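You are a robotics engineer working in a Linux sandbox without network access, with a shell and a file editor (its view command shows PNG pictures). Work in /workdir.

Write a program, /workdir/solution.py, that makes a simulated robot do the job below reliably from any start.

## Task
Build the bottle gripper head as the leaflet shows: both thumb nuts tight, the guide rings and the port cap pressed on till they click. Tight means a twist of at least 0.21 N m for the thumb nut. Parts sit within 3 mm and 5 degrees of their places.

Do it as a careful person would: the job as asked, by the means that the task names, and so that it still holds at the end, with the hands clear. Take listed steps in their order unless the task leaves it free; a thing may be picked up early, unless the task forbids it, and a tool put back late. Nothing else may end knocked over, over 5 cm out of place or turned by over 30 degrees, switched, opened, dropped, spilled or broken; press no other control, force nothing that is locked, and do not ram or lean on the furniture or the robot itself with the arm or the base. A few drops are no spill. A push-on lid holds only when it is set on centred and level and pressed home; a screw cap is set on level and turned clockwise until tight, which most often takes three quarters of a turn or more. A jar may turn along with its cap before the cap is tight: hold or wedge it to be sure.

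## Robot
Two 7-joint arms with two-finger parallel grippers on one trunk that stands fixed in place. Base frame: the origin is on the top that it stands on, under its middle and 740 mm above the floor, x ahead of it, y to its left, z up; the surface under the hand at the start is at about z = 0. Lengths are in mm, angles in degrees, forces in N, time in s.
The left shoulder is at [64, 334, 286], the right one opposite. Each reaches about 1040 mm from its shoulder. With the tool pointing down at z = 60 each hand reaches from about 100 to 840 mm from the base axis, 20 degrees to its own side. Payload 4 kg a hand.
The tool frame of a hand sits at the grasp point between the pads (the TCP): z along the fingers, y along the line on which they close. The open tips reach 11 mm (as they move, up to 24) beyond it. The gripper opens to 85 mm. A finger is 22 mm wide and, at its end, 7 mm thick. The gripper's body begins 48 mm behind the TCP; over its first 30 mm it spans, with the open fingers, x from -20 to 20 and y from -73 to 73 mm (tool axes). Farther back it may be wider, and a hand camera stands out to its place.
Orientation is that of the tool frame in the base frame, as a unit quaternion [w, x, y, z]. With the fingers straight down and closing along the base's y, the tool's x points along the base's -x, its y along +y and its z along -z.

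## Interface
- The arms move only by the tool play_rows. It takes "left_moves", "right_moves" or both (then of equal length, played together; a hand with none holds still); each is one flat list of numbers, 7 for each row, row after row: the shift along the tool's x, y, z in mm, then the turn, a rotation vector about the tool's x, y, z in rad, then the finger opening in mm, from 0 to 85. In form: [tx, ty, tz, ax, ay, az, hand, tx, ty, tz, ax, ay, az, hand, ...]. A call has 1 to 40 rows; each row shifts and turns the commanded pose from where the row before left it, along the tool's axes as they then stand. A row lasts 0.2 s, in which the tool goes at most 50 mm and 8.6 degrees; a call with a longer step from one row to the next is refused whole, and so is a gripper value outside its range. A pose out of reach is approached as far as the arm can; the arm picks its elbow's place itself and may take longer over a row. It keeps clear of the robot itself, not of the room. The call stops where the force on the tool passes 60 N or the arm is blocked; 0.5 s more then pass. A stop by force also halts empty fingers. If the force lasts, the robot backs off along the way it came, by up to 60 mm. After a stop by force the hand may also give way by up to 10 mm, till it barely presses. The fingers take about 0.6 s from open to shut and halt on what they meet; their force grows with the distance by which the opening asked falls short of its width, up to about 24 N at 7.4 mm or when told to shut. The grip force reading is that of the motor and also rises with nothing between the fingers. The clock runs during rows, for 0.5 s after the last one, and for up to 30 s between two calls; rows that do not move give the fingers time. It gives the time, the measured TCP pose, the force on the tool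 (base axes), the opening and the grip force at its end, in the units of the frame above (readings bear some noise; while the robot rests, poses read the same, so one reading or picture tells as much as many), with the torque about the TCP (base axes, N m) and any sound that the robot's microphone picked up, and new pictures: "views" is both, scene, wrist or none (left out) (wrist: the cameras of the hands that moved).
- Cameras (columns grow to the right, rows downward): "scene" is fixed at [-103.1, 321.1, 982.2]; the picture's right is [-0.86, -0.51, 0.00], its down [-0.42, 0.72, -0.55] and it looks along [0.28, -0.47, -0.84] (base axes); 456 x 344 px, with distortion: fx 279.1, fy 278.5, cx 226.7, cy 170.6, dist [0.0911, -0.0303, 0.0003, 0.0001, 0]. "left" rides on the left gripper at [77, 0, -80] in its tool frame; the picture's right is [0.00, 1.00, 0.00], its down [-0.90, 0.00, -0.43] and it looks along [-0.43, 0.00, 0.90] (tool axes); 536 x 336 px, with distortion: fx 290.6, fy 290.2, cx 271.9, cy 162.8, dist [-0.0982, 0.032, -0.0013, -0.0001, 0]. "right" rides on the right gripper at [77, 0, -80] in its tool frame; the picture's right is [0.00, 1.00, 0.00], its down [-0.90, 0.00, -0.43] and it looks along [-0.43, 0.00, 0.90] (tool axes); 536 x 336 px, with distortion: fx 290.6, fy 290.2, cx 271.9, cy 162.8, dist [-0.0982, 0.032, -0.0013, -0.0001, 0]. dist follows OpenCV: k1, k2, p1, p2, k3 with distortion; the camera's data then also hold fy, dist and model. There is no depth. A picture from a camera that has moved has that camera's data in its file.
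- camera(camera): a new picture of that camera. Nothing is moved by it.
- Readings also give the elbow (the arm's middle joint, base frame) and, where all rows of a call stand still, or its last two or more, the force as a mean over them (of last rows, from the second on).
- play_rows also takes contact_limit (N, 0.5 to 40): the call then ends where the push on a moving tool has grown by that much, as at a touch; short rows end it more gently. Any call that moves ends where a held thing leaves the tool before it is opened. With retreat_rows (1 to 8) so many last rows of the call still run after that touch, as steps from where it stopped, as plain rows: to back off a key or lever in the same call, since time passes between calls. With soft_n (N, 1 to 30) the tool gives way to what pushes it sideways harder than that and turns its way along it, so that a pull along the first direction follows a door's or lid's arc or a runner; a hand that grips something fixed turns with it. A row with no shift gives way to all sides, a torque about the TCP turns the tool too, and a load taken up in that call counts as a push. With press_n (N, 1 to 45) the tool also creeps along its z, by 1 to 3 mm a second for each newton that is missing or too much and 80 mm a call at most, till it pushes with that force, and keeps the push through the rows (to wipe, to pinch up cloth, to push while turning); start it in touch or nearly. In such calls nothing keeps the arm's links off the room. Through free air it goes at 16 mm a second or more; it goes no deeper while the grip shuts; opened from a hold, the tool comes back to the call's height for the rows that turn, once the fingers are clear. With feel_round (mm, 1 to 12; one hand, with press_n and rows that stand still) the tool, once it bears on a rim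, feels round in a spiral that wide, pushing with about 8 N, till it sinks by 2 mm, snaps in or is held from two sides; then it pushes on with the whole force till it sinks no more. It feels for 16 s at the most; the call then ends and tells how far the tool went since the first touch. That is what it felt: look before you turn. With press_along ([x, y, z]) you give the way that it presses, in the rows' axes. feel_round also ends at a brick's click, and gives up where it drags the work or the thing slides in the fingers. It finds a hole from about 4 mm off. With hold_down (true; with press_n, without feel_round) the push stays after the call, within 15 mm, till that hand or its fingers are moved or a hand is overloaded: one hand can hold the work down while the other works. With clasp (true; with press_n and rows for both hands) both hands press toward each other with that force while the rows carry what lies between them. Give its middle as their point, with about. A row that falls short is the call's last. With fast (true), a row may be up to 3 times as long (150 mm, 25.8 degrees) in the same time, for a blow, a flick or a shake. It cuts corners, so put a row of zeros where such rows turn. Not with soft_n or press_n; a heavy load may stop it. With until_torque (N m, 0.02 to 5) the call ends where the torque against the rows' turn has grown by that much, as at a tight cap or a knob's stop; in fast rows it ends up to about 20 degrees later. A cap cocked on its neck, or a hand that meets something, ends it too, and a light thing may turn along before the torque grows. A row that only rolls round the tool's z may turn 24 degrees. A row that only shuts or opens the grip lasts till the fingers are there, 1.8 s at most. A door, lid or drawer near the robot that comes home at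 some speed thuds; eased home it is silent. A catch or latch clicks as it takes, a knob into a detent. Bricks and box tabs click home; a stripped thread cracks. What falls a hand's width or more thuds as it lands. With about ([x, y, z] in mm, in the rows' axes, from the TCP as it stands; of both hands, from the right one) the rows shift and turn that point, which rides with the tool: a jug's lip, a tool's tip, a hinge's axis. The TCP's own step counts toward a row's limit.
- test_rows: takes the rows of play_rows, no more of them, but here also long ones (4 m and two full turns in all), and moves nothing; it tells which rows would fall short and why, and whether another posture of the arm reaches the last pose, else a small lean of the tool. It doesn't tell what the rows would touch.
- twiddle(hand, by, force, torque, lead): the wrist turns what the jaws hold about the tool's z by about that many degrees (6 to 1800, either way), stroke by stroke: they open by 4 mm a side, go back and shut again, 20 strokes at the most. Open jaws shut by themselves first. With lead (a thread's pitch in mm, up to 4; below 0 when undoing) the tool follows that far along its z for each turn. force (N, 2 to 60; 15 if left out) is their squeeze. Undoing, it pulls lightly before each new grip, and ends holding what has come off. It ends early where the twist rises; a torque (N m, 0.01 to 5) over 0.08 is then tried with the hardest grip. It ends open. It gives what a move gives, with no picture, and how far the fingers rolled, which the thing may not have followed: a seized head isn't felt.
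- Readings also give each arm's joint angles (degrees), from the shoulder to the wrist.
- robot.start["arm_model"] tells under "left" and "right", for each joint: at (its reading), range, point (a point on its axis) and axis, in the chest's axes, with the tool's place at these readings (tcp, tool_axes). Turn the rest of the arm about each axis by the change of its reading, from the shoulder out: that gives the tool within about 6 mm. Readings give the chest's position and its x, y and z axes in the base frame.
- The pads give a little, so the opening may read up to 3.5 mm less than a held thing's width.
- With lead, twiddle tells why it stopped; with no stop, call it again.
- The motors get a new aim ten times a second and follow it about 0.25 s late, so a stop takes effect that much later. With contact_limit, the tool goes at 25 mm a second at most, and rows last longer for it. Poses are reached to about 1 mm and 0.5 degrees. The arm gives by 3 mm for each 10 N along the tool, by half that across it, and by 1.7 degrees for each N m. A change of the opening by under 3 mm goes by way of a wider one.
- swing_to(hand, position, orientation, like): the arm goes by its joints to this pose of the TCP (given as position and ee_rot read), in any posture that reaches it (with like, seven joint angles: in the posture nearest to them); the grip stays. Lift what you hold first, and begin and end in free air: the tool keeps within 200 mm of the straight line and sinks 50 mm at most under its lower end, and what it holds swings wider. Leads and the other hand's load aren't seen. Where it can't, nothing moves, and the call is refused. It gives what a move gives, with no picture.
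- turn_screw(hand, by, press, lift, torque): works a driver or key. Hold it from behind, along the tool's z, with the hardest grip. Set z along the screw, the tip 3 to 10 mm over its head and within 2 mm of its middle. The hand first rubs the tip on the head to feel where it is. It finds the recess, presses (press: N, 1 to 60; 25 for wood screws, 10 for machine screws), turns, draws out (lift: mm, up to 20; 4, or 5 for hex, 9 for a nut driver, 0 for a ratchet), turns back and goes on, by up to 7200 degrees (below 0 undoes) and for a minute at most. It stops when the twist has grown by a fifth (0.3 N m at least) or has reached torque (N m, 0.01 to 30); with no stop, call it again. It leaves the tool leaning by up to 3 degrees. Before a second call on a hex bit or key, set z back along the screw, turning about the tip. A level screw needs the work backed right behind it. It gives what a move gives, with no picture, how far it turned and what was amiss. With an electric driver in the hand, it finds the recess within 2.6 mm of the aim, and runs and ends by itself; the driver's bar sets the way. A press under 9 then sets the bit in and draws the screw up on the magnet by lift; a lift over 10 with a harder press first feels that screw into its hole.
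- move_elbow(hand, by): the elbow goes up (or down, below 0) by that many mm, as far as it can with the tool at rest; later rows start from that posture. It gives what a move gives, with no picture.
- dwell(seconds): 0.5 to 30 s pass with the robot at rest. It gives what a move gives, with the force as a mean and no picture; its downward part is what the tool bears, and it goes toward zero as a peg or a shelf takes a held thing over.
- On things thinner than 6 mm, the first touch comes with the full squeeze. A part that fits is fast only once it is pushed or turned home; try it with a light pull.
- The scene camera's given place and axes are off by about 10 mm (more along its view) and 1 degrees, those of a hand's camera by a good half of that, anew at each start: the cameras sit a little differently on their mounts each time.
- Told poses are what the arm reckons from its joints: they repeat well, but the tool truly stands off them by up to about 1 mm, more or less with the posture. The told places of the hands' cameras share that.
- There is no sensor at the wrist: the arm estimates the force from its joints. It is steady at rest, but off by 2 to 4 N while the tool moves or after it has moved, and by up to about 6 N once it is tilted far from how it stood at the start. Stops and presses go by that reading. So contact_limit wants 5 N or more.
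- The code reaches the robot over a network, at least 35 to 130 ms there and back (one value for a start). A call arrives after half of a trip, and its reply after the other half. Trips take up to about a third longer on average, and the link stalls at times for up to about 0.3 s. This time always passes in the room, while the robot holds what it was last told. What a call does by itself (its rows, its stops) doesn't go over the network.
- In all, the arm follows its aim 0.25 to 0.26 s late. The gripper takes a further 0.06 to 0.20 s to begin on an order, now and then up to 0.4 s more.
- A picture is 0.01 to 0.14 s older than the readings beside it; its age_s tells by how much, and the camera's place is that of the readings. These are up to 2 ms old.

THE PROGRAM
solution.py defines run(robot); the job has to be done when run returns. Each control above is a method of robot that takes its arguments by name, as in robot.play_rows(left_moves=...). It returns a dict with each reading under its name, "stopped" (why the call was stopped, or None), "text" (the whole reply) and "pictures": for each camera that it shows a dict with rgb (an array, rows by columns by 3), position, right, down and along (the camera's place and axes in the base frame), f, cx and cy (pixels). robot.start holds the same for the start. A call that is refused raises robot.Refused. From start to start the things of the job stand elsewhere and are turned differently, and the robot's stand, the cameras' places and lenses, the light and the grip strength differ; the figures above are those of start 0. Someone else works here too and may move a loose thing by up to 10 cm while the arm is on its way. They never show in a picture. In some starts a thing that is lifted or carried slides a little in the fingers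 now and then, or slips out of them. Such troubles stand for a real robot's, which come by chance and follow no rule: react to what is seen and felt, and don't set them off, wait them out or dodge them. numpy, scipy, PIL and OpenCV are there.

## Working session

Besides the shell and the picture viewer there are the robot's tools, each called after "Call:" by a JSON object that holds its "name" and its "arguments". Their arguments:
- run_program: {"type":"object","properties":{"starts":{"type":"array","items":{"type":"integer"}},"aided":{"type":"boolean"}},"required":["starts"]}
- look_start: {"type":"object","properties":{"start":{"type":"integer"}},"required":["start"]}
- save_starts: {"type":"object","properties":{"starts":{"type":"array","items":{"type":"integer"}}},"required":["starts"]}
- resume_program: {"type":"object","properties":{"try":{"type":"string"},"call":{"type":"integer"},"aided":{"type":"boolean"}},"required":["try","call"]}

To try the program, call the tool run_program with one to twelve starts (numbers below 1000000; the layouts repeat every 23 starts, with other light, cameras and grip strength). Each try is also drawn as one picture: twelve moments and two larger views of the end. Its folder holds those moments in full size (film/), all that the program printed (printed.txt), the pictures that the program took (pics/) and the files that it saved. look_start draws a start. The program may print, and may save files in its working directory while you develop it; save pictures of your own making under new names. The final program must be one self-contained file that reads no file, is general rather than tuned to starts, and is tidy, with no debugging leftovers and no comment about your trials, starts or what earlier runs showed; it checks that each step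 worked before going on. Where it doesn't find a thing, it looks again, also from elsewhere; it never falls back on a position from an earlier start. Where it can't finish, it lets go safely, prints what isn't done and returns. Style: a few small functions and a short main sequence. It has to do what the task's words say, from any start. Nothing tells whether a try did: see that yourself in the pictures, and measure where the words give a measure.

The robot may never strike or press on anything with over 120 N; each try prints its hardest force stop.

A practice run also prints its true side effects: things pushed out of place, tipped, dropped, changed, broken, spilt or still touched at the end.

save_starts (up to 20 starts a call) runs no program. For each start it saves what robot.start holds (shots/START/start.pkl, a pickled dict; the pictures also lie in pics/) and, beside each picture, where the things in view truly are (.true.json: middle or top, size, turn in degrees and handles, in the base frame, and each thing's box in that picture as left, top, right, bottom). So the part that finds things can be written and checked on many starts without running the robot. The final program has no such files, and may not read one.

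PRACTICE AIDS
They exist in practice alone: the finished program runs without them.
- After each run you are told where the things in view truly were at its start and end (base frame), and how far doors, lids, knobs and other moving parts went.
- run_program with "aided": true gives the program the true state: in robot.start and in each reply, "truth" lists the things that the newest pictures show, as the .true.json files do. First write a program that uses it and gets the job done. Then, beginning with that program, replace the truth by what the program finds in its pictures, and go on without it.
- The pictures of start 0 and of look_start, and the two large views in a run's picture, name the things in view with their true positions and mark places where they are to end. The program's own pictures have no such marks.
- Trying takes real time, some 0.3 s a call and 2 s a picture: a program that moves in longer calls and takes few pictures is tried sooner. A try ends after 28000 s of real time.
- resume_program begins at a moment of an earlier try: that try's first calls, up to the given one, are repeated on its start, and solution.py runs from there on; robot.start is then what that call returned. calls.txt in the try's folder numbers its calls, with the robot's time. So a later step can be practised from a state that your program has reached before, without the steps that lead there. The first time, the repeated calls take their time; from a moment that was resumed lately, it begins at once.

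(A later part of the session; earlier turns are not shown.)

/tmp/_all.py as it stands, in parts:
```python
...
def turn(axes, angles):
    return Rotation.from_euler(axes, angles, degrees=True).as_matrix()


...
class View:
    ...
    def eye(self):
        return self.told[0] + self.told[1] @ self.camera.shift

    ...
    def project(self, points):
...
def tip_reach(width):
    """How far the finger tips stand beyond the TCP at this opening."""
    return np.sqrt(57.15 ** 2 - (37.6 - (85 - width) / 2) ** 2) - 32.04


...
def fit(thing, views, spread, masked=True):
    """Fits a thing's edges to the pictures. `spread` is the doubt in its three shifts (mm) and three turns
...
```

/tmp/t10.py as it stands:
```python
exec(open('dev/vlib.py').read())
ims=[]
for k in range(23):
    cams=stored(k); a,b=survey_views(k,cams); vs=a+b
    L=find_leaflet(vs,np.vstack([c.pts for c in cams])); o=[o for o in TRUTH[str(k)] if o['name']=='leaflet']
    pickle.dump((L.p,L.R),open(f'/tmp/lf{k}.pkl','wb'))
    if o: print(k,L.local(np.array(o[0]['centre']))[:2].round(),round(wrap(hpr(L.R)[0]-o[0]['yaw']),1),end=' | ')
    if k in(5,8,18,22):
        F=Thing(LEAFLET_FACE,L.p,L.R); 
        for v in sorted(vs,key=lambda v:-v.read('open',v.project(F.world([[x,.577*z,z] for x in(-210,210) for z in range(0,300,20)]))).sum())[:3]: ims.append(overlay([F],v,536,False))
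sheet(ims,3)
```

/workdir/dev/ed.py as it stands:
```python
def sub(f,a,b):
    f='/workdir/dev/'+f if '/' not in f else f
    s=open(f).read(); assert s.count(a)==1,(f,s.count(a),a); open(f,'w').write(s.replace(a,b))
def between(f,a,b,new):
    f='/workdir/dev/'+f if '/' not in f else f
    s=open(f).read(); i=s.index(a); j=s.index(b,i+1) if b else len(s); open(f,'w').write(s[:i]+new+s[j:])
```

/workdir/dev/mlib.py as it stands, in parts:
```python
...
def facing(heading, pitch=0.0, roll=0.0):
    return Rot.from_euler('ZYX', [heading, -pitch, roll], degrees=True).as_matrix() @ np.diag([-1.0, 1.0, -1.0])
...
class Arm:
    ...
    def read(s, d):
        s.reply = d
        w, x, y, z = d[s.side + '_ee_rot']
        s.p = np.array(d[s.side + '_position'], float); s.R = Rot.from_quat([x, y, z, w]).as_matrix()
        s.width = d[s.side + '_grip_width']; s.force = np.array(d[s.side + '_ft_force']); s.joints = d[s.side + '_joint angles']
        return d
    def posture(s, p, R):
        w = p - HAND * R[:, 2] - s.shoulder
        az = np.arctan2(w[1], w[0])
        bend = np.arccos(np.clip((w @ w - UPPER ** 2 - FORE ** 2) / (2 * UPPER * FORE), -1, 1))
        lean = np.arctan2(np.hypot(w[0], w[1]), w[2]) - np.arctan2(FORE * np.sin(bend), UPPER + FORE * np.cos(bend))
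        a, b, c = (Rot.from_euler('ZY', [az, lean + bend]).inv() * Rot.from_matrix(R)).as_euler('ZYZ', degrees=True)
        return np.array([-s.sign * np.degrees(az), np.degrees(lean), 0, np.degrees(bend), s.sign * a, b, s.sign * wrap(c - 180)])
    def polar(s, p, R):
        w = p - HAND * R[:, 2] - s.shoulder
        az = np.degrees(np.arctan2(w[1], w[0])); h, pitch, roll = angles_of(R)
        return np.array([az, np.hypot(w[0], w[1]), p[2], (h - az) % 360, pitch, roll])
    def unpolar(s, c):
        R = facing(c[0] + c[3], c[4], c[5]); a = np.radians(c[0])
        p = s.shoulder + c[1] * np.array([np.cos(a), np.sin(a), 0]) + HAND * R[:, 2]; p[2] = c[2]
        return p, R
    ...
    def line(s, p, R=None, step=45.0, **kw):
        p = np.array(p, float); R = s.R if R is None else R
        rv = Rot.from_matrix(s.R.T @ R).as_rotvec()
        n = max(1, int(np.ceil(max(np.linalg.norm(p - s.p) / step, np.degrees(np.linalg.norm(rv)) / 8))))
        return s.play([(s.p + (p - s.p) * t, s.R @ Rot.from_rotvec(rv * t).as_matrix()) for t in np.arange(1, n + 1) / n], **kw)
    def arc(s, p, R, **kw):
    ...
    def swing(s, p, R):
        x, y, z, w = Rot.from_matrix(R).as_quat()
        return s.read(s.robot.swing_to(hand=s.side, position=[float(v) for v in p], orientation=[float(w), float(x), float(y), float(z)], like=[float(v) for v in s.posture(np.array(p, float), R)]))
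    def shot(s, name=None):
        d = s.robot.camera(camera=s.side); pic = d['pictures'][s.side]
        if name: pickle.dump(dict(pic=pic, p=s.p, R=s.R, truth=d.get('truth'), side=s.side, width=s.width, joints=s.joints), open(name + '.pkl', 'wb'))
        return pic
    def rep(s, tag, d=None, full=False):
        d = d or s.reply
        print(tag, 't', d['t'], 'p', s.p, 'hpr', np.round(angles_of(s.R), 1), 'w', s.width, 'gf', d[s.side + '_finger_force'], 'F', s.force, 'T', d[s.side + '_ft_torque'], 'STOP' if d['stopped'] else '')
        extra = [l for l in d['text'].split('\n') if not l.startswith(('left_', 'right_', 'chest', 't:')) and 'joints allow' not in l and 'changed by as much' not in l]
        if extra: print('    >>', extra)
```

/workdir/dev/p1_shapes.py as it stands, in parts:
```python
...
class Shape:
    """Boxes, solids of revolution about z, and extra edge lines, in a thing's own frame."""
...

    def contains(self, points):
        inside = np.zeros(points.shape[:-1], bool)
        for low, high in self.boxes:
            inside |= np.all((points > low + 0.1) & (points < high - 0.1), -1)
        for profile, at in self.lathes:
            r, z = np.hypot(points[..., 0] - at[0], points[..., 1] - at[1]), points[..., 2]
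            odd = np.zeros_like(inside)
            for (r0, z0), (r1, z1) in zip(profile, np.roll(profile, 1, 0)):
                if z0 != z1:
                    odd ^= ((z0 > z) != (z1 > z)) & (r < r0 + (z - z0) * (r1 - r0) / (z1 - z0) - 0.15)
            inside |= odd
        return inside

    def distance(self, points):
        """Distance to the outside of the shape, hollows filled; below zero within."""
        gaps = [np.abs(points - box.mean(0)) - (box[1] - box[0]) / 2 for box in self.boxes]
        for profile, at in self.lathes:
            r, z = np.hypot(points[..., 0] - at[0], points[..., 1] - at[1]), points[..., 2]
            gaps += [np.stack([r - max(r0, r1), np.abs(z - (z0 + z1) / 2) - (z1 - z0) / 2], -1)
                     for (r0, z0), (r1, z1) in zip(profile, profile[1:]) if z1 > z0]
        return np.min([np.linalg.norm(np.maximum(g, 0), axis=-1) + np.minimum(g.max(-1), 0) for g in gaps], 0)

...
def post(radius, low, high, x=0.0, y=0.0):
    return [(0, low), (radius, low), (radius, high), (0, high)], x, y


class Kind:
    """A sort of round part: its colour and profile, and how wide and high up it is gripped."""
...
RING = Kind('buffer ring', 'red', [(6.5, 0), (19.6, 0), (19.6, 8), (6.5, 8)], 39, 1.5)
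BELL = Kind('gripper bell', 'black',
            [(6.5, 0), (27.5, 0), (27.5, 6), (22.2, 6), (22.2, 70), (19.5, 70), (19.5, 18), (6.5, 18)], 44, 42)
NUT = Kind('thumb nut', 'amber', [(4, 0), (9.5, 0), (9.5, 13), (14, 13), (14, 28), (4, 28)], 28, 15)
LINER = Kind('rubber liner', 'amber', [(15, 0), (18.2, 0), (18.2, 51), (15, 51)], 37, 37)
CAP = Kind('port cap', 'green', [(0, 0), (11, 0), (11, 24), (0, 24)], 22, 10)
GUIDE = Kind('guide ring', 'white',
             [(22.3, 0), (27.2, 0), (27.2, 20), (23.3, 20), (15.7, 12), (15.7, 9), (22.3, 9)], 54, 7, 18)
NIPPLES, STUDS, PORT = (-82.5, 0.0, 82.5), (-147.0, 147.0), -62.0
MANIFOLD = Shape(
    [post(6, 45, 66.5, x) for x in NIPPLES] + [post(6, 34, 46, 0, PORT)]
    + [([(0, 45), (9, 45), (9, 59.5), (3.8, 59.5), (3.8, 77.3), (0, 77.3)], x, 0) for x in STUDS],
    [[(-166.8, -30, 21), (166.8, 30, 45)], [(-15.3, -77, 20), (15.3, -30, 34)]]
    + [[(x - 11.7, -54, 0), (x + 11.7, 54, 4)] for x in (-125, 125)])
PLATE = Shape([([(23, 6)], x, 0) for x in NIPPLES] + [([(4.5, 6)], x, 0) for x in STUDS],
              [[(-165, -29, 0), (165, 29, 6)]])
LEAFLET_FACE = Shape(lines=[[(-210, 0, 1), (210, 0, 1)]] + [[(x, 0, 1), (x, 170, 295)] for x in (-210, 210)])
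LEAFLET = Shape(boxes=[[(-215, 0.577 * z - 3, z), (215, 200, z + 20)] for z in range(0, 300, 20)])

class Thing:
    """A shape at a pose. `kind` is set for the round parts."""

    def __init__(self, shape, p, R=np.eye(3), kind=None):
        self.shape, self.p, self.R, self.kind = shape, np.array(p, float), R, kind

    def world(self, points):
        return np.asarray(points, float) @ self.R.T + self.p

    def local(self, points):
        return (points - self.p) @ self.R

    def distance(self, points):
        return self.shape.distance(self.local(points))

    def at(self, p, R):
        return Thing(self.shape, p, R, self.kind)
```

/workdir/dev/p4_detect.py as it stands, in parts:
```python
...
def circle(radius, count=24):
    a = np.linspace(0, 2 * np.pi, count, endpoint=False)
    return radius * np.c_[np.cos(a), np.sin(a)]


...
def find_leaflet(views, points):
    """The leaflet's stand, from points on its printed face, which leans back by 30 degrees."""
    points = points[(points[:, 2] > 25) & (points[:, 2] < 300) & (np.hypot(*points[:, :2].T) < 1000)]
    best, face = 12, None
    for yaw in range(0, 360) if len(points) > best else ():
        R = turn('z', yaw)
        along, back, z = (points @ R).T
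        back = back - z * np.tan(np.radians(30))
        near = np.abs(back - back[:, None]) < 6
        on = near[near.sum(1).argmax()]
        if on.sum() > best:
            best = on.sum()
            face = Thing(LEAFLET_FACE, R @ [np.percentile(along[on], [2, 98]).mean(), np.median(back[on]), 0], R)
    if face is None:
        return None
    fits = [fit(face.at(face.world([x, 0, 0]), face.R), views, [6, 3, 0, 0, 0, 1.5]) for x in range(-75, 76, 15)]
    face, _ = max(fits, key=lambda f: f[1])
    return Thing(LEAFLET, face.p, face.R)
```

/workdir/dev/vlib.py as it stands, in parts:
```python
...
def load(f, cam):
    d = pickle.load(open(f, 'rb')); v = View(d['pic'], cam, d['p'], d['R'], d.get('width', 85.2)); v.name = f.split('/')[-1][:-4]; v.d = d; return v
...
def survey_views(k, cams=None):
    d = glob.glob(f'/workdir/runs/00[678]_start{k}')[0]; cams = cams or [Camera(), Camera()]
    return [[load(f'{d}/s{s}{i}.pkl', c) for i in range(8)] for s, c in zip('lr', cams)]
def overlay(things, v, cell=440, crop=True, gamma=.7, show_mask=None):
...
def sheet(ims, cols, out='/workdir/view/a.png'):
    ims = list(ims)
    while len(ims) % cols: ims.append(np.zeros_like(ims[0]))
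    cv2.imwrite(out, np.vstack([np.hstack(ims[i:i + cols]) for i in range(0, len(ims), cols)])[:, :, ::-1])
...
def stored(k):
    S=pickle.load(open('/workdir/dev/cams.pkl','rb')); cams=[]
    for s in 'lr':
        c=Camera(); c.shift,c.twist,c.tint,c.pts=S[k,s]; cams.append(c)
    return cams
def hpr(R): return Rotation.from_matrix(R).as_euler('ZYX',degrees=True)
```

View /workdir/view/a.png

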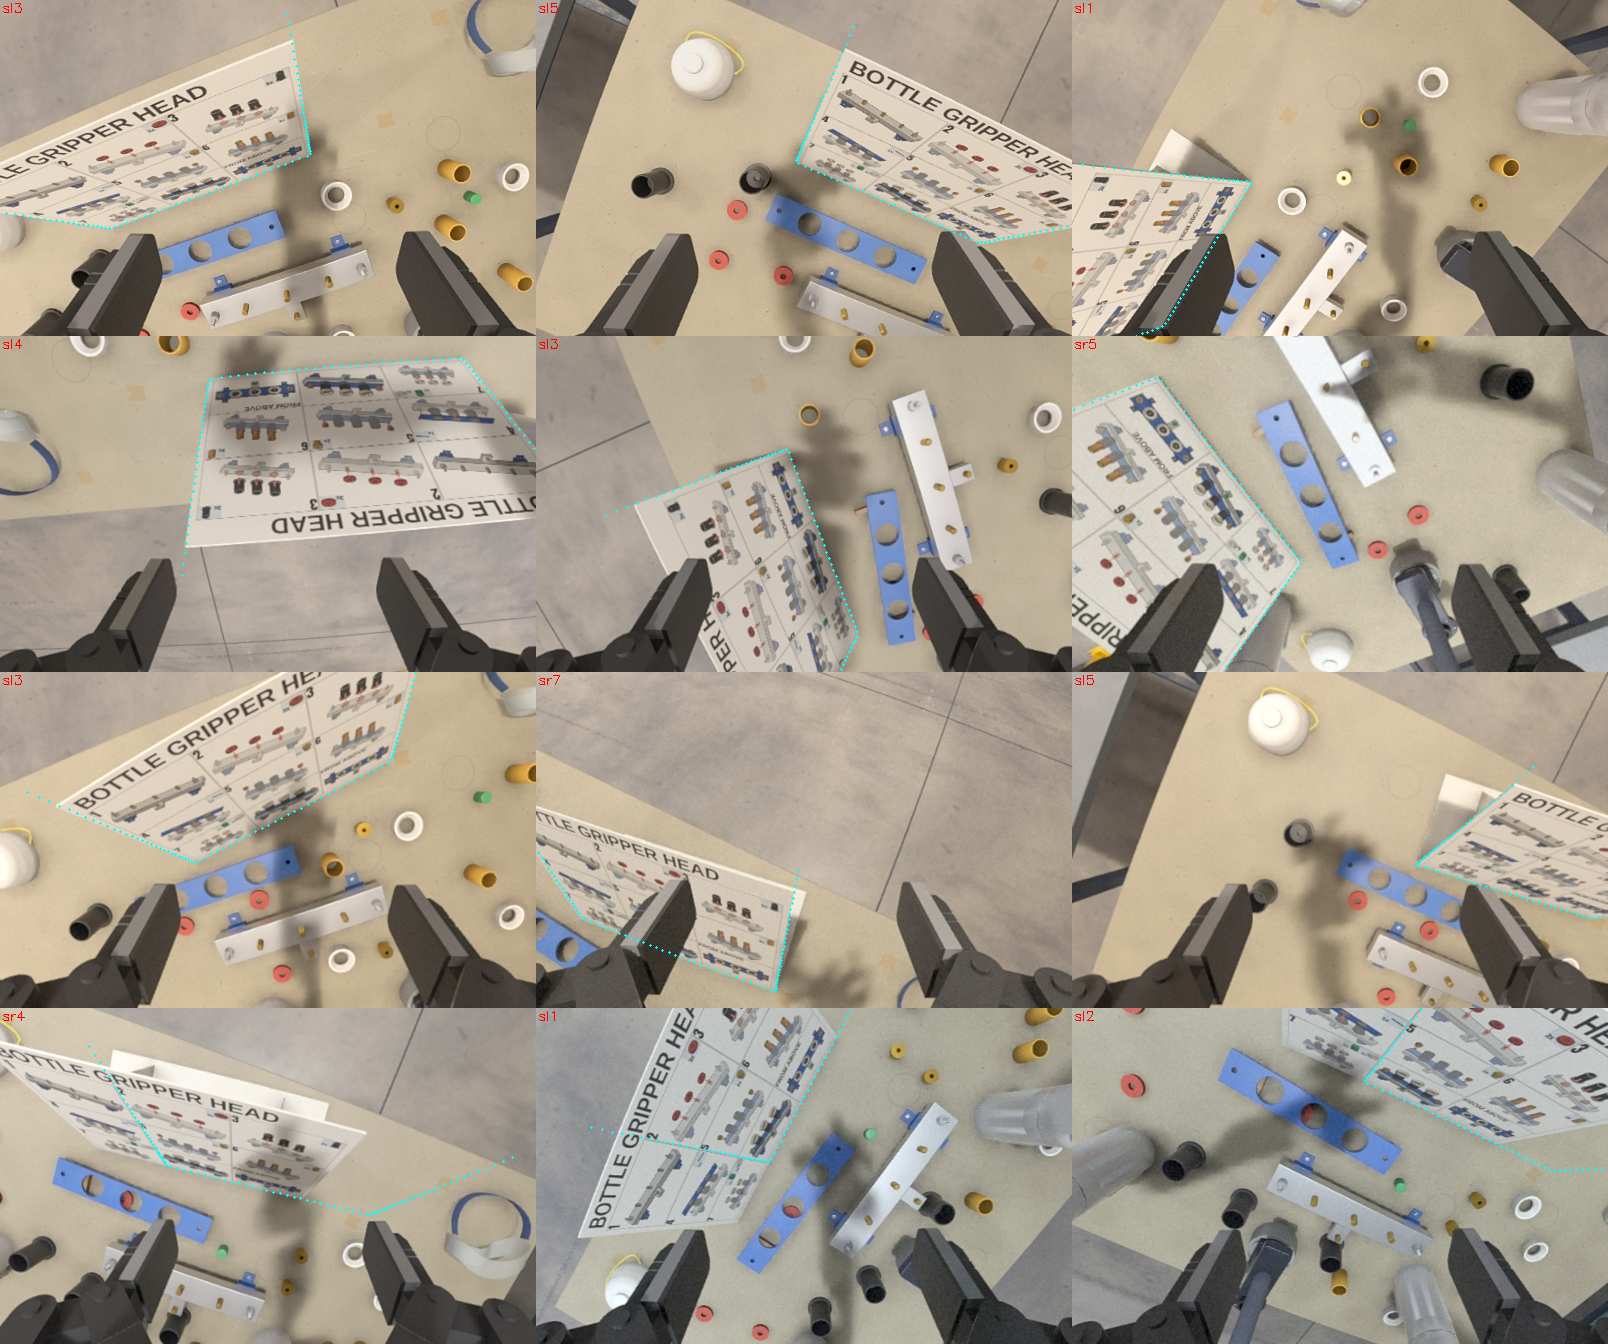

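```bash
cd /workdir && python3 - <<'E'
exec(open('dev/ed.py').read())
sub('p4_detect.py',"[np.percentile(along[on], [2, 98]).mean(), np.median","[np.median(along[on]), np.median")
sub('p4_detect.py',"range(-75, 76, 15)","range(-160, 161, 16)")
sub('p4_detect.py',"(points[:, 2] < 300)","(points[:, 2] < 275)")
between('p1_shapes.py','LEAFLET_FACE =','\n\nclass Thing','''LEAFLET_FACE = Shape(lines=[[(-210, 0, 1), (210, 0, 1)]] + [[(x, 0, 1), (x, 150, 260)] for x in (-210, 210)])
LEAFLET = Shape(boxes=[[(-212, 0.577 * z - 2, z), (212, 195, z + 18)] for z in range(0, 270, 18)])
''')
E
python3 /tmp/t10.py
cat > dev/x9.py <<'E'
def run(robot):
    L, R = Arm(robot, 'left'), Arm(robot, 'right')
    for A in (L, R): A.line([A.p[0] - 20, A.p[1], max(A.p[2], 370)])
    R.swing(*R.unpolar([-20, 330, 450, 180, 0, 0])); L.swing(*L.unpolar([20, 330, 450, 180, 0, 0]))
    for i, c in enumerate([(30, 400, 350, 200, 25, 0), (100, 420, 350, 170, 30, 0), (140, 450, 350, 200, 25, 0)]):
        R.arc(*R.unpolar(c)); R.rep('R'); R.shot(f'm{i}')
E
cat dev/mlib.py dev/xlib.py dev/x9.py > solution.py
cat > /tmp/t11.py <<'E'
exec(open('dev/vlib.py').read())
ims=[]
for k in (8,7,3,22):
    a,b=survey_views(k,stored(k)); vs=a+b
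    P=np.array([[x,0,z] for x in(-120,0) for z in (0,100,200,300)])
    for v in sorted(vs,key=lambda v:-v.read('open',v.project(P)).sum())[:3]:
        im=(255*(v.rgb/255.)**.6).astype(np.uint8); cv2.putText(im,f'{k} {v.name} {v.eye.round()}',(2,12),0,.45,(255,0,0))
        for p in P: cv2.circle(im,tuple(v.project(p).astype(int)),2,(0,255,255) if p[0] else (255,255,0),-1)
        ims.append(im)
sheet(ims,3)
E
python3 /tmp/t11.py
```

```text
0 [-1. 95.] -0.7 | 1 [ 1. 97.] 0.0 | 2 [ 1. 99.] -0.4 | 3 [-1. 97.] -0.6 | 4 [ 0. 96.] 0.2 | 6 [  2. 104.] 0.3 | 7 [ 1. 99.] 0.1 | 8 [ 0. 98.] 0.3 | 9 [ 1. 97.] -0.2 | 10 [ 1. 96.] -0.1 | 11 [-1. 96.] -0.1 | 12 [ 1. 96.] -0.3 | 13 [ 0. 98.] -0.1 | 14 [ 1. 96.] -0.0 | 15 [ 1. 96.] 0.1 | 16 [ 0. 98.] -0.4 | 17 [-1. 98.] 0.2 | 22 [ 0. 97.] 0.1 | 
```

View /workdir/view/a.png

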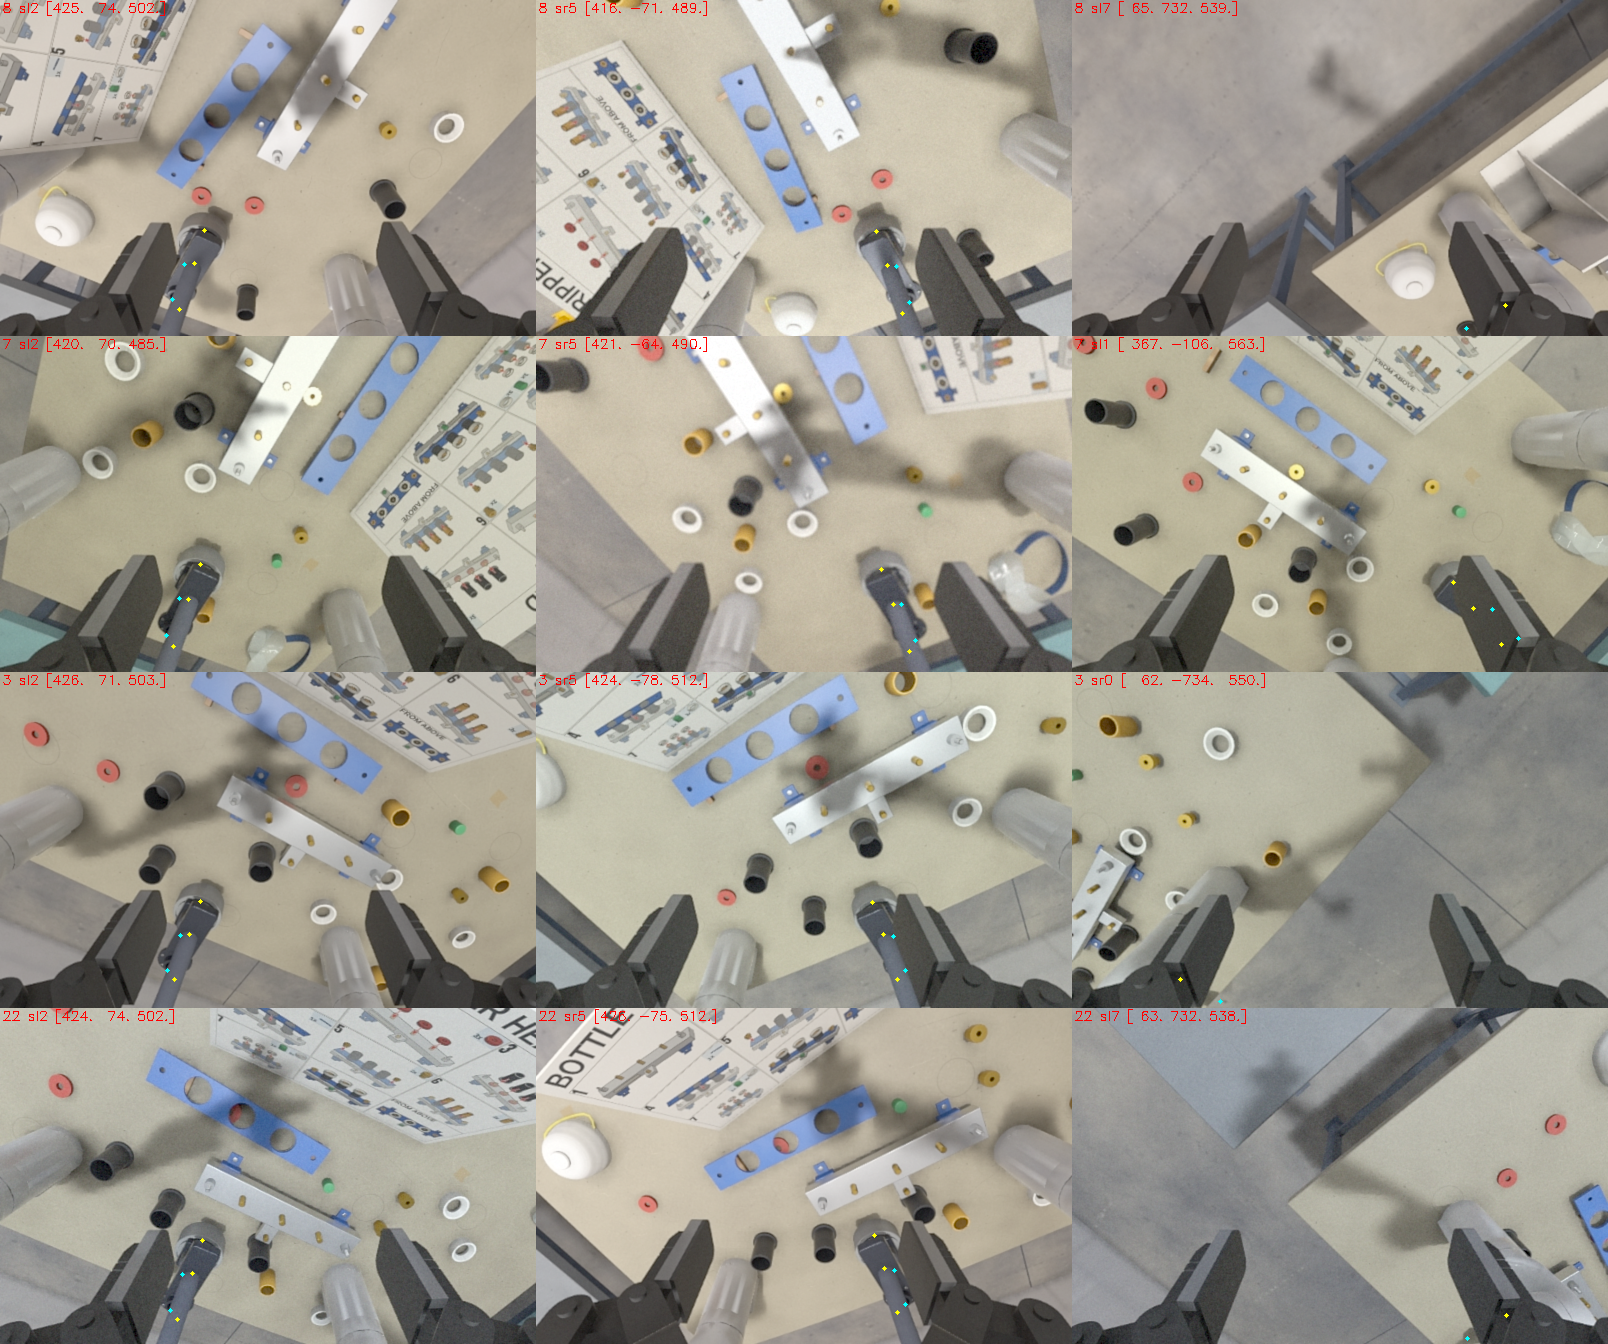

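```bash
cd /workdir && cat > dev/x9.py <<'E'
def cam(A, c, h, p, name):
    Q = facing(h, p); t = np.array(c, float) - Q @ [77, 0, -80]
    print(name, A.polar(t, Q), A.posture(t, Q)); A.arc(t, Q); A.rep(name); A.shot(name)
def run(robot):
    L, R = Arm(robot, 'left'), Arm(robot, 'right')
    print({s: [j['range'] for j in robot.start['arm_model'][s]['joints']] if 'joints' in robot.start['arm_model'][s] else str(robot.start['arm_model'][s])[:900] for s in ('left',)})
    for A in (L, R): A.line([A.p[0] - 20, A.p[1], max(A.p[2], 370)])
    R.swing(*R.unpolar([-20, 330, 450, 180, 0, 0])); L.swing(*L.unpolar([20, 330, 450, 180, 0, 0]))
    cam(R, (150, -200, 290), 135, 40, 'm0'); R.arc(*R.unpolar([90, 200, 420, 270, 0, 0])); cam(R, (-100, -210, 330), 85, 35, 'm1')
    L.arc(*L.unpolar([-90, 200, 420, 90, 0, 0])); cam(L, (-100, 210, 330), -85, 35, 'm2')
E
cat dev/mlib.py dev/xlib.py dev/x9.py > solution.py
```

```text
(no output)
```

Call:
{"name": "run_program", "arguments": {"starts": [8], "aided": true}}

```text
start 8: the program ran to its end; ended at 39 s after 12 calls; force stops 0; side effects: none; picture: runs/017_start8/film.png
truly, at the start (base frame, mm): gripper bell middle [272.0, -273.0, 35.0], turned -72.0 degrees; rubber liner middle [594.0, 135.0, 26.0], turned -46.0 degrees; buffer ring middle [115.0, -62.0, 4.0], turned 66.0 degrees; rubber liner middle [872.0, 53.0, 26.0], turned -174.0 degrees; buffer ring middle [82.0, 42.0, 4.0], turned 13.0 degrees; gripper bell middle [-119.0, 11.0, 35.0], turned 94.0 degrees; rubber liner middle [662.0, 13.0, 26.0], turned -61.0 degrees; clamp plate middle [255.0, 85.0, 17.0], turned -9.0 degrees; guide ring middle [441.0, -284.0, 10.0], turned -144.0 degrees; guide ring middle [731.0, 110.0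, 10.0], turned -82.0 degrees; guide ring middle [824.0, -24.0, 10.0], turned 115.0 degrees; thumb nut middle [678.0, -134.0, 14.0], turned 166.0 degrees; thumb nut middle [381.0, -188.0, 14.0], turned 99.0 degrees; port cap middle [718.0, -42.0, 12.0], turned 165.0 degrees; leaflet middle [344.0, 290.0, 133.0], turned 0.0 degrees
truly, at the end (base frame, mm): gripper bell middle [272.0, -273.0, 35.0], turned -72.0 degrees; rubber liner middle [594.0, 135.0, 26.0], turned -46.0 degrees; buffer ring middle [115.0, -62.0, 4.0], turned 66.0 degrees; gripper bell middle [-124.0, -169.0, 35.0], turned -144.0 degrees; rubber liner middle [872.0, 53.0, 26.0], turned -174.0 degrees; buffer ring middle [82.0, 42.0, 4.0], turned 13.0 degrees; gripper bell middle [-119.0, 11.0, 35.0], turned 94.0 degrees; rubber liner middle [662.0, 13.0, 26.0], turned -61.0 degrees; clamp plate middle [255.0, 85.0, 17.0], turned -9.0 degrees; guide ring middle [441.0, -284.0, 10.0], turned -144.0 degrees; guide ring middle [731.0, 110.0, 10.0], turned -82.0 degrees; guide ring middle [824.0, -24.0, 10.0], turned 115.0 degrees; thumb nut middle [678.0, -134.0, 14.0], turned 166.0 degrees; thumb nut middle [381.0, -188.0, 14.0], turned 99.0 degrees; port cap middle [718.0, -42.0, 12.0], turned 165.0 degrees; dust mask middle [-120.0, 280.0, 32.0], turned -6.0 degrees
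{'left': "{'at': [-2.95, 8.39, -24.67, 89.07, 3.57, 83.38, 158.02], 'range': [[-175.0, 175.0], [-126.0, 126.0], [-175.0, 175.0], [2.0, 145.0], [-175.0, 175.0], [-117.0, 117.0], [-175.0, 175.0]], 'point': [[60.0, 330.0, -128.3], [59.7, 335.4, 0.0], [90.1, 343.3, 208.2], [118.4, 339.0, 416.7], [308.1, 255.8, 392.8], [405.7, 216.4, 380.5], [405.5, 216.5, 213.0]], 'axis': [[0.0, 0.0, -1.0], [-0.0514, 0.9987, 0.0], [0.1457, 0.0075, 0.9893], [0.3656, 0.9288, -0.0609], [0.9215, -0.3704, -0.1165], [0.3731, 0.9278, 0.001], [-0.0007, 0.0014, -1.0]], 'slides': [False, False, False, False, False, False, False], 'tcp': [405.4, 216.7, 71.0], 'tool_axes': [[-1.0, -0.0014, 0.0007], [-0.0014, 1.0, 0.0014], [-0.0007, 0.0014, -1.0]]}"}
m0 [ 23.7 166.9 278.2 111.3  40.    0. ] [ 23.7 -12.2   0.  137.6 -38.3  75.3 -51.8]
m0 t 23.2 p [  73.3 -121.   277.6] hpr [135.2  39.7  -0.5] w 85.1 gf 0.0 F [-0.7 -1.6  1.3] T [0.02, -0.17, -0.08] 
m1 [162.8 173.8 308.6 282.2  35.    0. ] [162.8 -15.5   0.  129.8  38.8  63.4  85. ]
m1 t 30.0 p [  35.8 -227.7  307.6] hpr [-178.1   31.6   -0.4] w 85.1 gf 0.1 F [-1.2  1.5  0.4] T [-0.22, -0.26, 0.03] 
    >> ["right hand out of reach, approached as far as the arm can: row 1 (row 1: the arm would meet the robot's body; short by 15.0 mm and 8.0 degrees)"]
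m2 [-162.8  173.8  308.6   77.8   35.    -0. ] [162.8 -15.5   0.  129.8  38.8  63.4  85. ]
m2 t 38.8 p [-90.5  99.7 309.2] hpr [-84.9  35.1   0.3] w 85.1 gf 0.1 F [-0.5 -1.3 -0.1] T [0.08, 0.06, 0.17]
```

```bash
cd /workdir && cat > /tmp/t12.py <<'E'
exec(open('dev/vlib.py').read())
cams=stored(8); vs=[load(f'runs/017_start8/m{i}.pkl',cams[1 if i<2 else 0]) for i in range(3)]
def plane(v,o,a,b,ra,rb,s):
    A,B=np.meshgrid(np.arange(*ra,1/s),np.arange(*rb,1/s)); P=np.array(o)+A[...,None]*np.array(a)+B[...,None]*np.array(b)
    uv=v.project(P).astype(np.float32); im=cv2.remap((255*(v.rgb/255.)**.6).astype(np.uint8),uv[...,0],uv[...,1],cv2.INTER_CUBIC)
    for a in range(ra[0],ra[1],50): x=int((a-ra[0])*s); im[:,x,1:]=200; cv2.putText(im,str(a),(x,10),0,.4,(255,0,0))
    for b in range(rb[0],rb[1],50): y=int((b-rb[0])*s); im[y,:,1:]=200; cv2.putText(im,str(-b),(0,y),0,.4,(255,0,0))
    return im
ims=[plane(v,(0,0,0),(1,0,0),(0,0,-1),(-250,100),(-350,30),1.53)[:581,:535] for v in vs]
raw=[(255*(v.rgb/255.)**.6).astype(np.uint8)[:,:535] for v in vs]
cv2.imwrite('view/a.png',np.vstack([np.hstack(raw),np.hstack(ims)])[:,:,::-1])
E
python3 /tmp/t12.py
```

```text
(no output)
```

View /workdir/view/a.png

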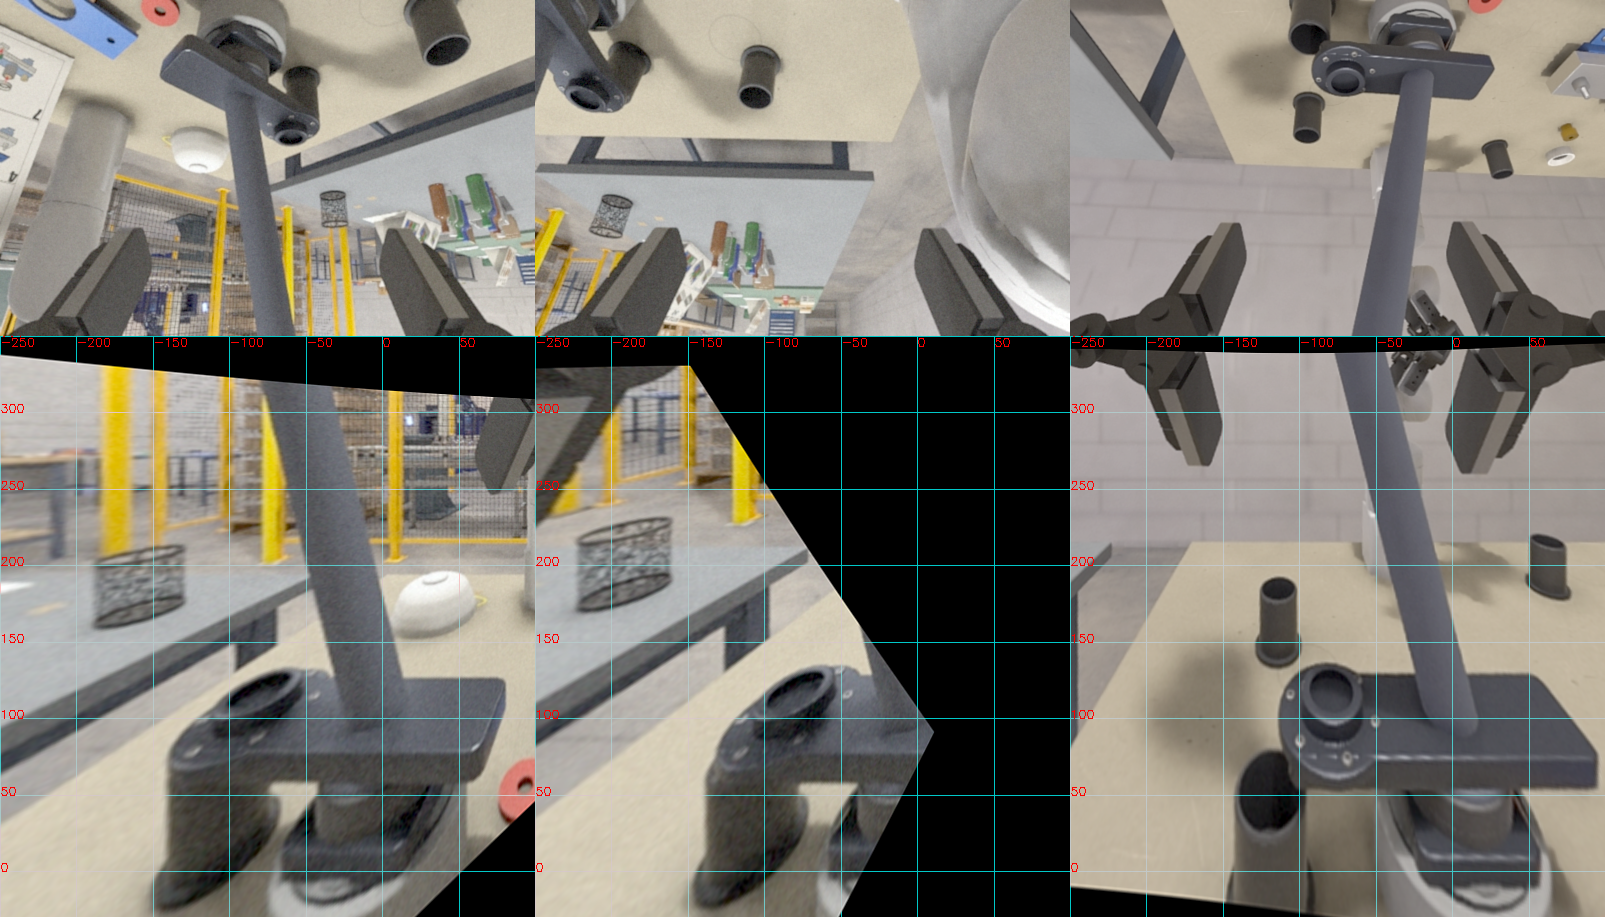

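```bash
cd /workdir
python3 - <<'E'
exec(open('dev/ed.py').read())
between('p1_shapes.py','    def contains','    def distance','''    def contains(self, points):
        """Where two solids overlap, one is a hole in the other."""
        inside = np.zeros(points.shape[:-1], bool)
        for low, high in self.boxes:
            inside ^= np.all((points > low + 0.1) & (points < high - 0.1), -1)
        for profile, at in self.lathes:
            r, z = np.hypot(points[..., 0] - at[0], points[..., 1] - at[1]), points[..., 2]
            for (r0, z0), (r1, z1) in zip(profile, np.roll(profile, 1, 0)):
                if z0 != z1:
                    inside ^= ((z0 > z) != (z1 > z)) & (r < r0 + (z - z0) * (r1 - r0) / (z1 - z0) - 0.15)
        return inside

''')
sub('p1_shapes.py',"PLATE = Shape([([(23, 6)], x, 0) for x in NIPPLES] + [([(4.5, 6)], x, 0) for x in STUDS],","PLATE = Shape([post(23, 0.1, 5.9, x) for x in NIPPLES] + [post(4.5, 0.1, 5.9, x) for x in STUDS],")
sub('p1_shapes.py',"[[(x - 11.7, -54, 0), (x + 11.7, 54, 4)] for x in (-125, 125)])","[[(x - 11.7, y, 0), (x + 11.7, y + 22, 4)] for x in (-125, 125) for y in (-54, 32)])")
E
cat > /tmp/t13.py <<'E'
exec(open('dev/vlib.py').read())
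cams=stored(3); ims=[]
PK=Kind('p','blue',[(1,1)],58,0); PK.shape=PLATE
for f,kind,zt in (('009_start3/ring0',RING,1.5),('010_start3/bell0',BELL,42),('010_start3/bell2',BELL,42),('010_start3/plate',PK,-1),('011_start3/nut0',NUT,14),('015_start3/liner0',LINER,37),('015_start3/cap',CAP,10),('015_start3/guide',GUIDE,8)):
    for tag in ('held','hover'):
        v=load(f'runs/{f}_{tag}.pkl',cams[1]); H=v.hand
        t0=Thing(kind.shape,H.world([0,0,tip_reach(kind.width)+zt]),H.R@np.diag([-1,1,-1.]),kind)
        t,sh=fit(t0,[v],[3,1,2,1,3,.5 if kind is PK else 0]); t2,s2=fit(t0,[v],[3,1,.05,.02,.05,.5 if kind is PK else 0])
        print(f[11:],tag,t0.local(t.p),hpr(t0.R.T@t.R),round(sh,2),'|',t0.local(t2.p),round(s2,2))
    ims.append(overlay([t2],v,440))
sheet(ims,4)
for f in sorted(glob.glob('runs/009_start3/*.pkl')):
    v=load(f,cams[0 if 'ring0' not in f else 1]); m,sh=fit(Thing(MANIFOLD,[264.8,-100.6,0],turn('z',-90)),[v],[1.5,1.5,0,0,0,.4]); print(v.name,m.p,hpr(m.R)[0].round(2),round(sh,2))
E
python3 /tmp/t13.py
```

```text
ring0 held [3.11 0.05 3.09] [ 0.   -3.45 -0.01] 0.61 | [-1.17  0.26  0.  ] 0.33
ring0 hover [ 3.24 -0.52  2.75] [ 0.   -3.12  0.03] 0.5 | [-1.38 -0.18 -0.  ] 0.34
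bell0 held [ 0.23 -0.15  3.82] [0.04 3.3  0.32] 0.58 | [ 2.32 -0.62 -0.  ] 0.45
bell0 hover [ 0.04 -0.11  4.11] [-0.    1.35 -0.22] 0.62 | [ 1.88 -0.    0.  ] 0.45
bell2 held [-0.06  0.41  2.36] [ 0.    2.52 -0.74] 0.63 | [ 1.3  -0.33  0.  ] 0.47
bell2 hover [ 0.21 -0.1   2.66] [-0.01  1.66  0.66] 0.55 | [1.96 0.55 0.  ] 0.43
plate held [-0.22  0.51  4.85] [-0.1  -0.82 -0.13] 0.6 | [ 0.07  0.27 -0.  ] 0.31
plate hover [1.48 0.34 4.34] [-0.05 -1.39  0.11] 0.56 | [-0.27 -2.02  0.  ] 0.39
nut0 held [2.29 0.12 1.25] [-0.    2.83  0.03] 0.49 | [ 4.75 -0.22  0.  ] 0.39
nut0 hover [ 3.41 -0.06  2.35] [-0.   -0.81 -0.07] 0.67 | [ 4.44 -0.21  0.  ] 0.42
liner0 held [ 3.17 -0.38  2.84] [-0.   0.7  0.2] 0.43 | [3.96 0.46 0.  ] 0.32
liner0 hover [2.38 0.38 3.76] [-0.    1.96  0.29] 0.54 | [4.04 0.54 0.  ] 0.38
cap held [ 1.65 -0.03  2.1 ] [0.   1.49 0.  ] 0.81 | [ 2.96 -0.22  0.  ] 0.51
cap hover [ 1.04 -0.14  1.89] [0.   1.57 0.08] 0.78 | [ 3.24 -0.3   0.  ] 0.52
guide held [ 0.47 -0.13  1.59] [0.02 2.19 0.01] 0.3 | [1.52 0.37 0.  ] 0.22
guide hover [-0.27  0.16  6.42] [-0.   -0.94  0.15] 0.7 | [ 2.53 -0.23  0.  ] 0.28
ring0_after [ 262.98 -101.52    0.  ] -89.93 0.45
ring0_held [ 261.48 -102.73    0.  ] -90.01 0.41
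ring0_hover [ 262.44 -102.25    0.  ] -89.97 0.32
ring1_after [ 264.91 -100.11    0.  ] -90.09 0.77
ring1_held [ 264.8 -100.6    0. ] -90.0 0.0
ring1_hover [ 265.   -100.01    0.  ] -90.09 0.64
ring2_after [ 264.91 -100.07    0.  ] -90.11 0.73
ring2_held [ 264.8 -100.6    0. ] -90.0 0.0
ring2_hover [ 264.85 -100.02    0.  ] -90.15 0.62
```

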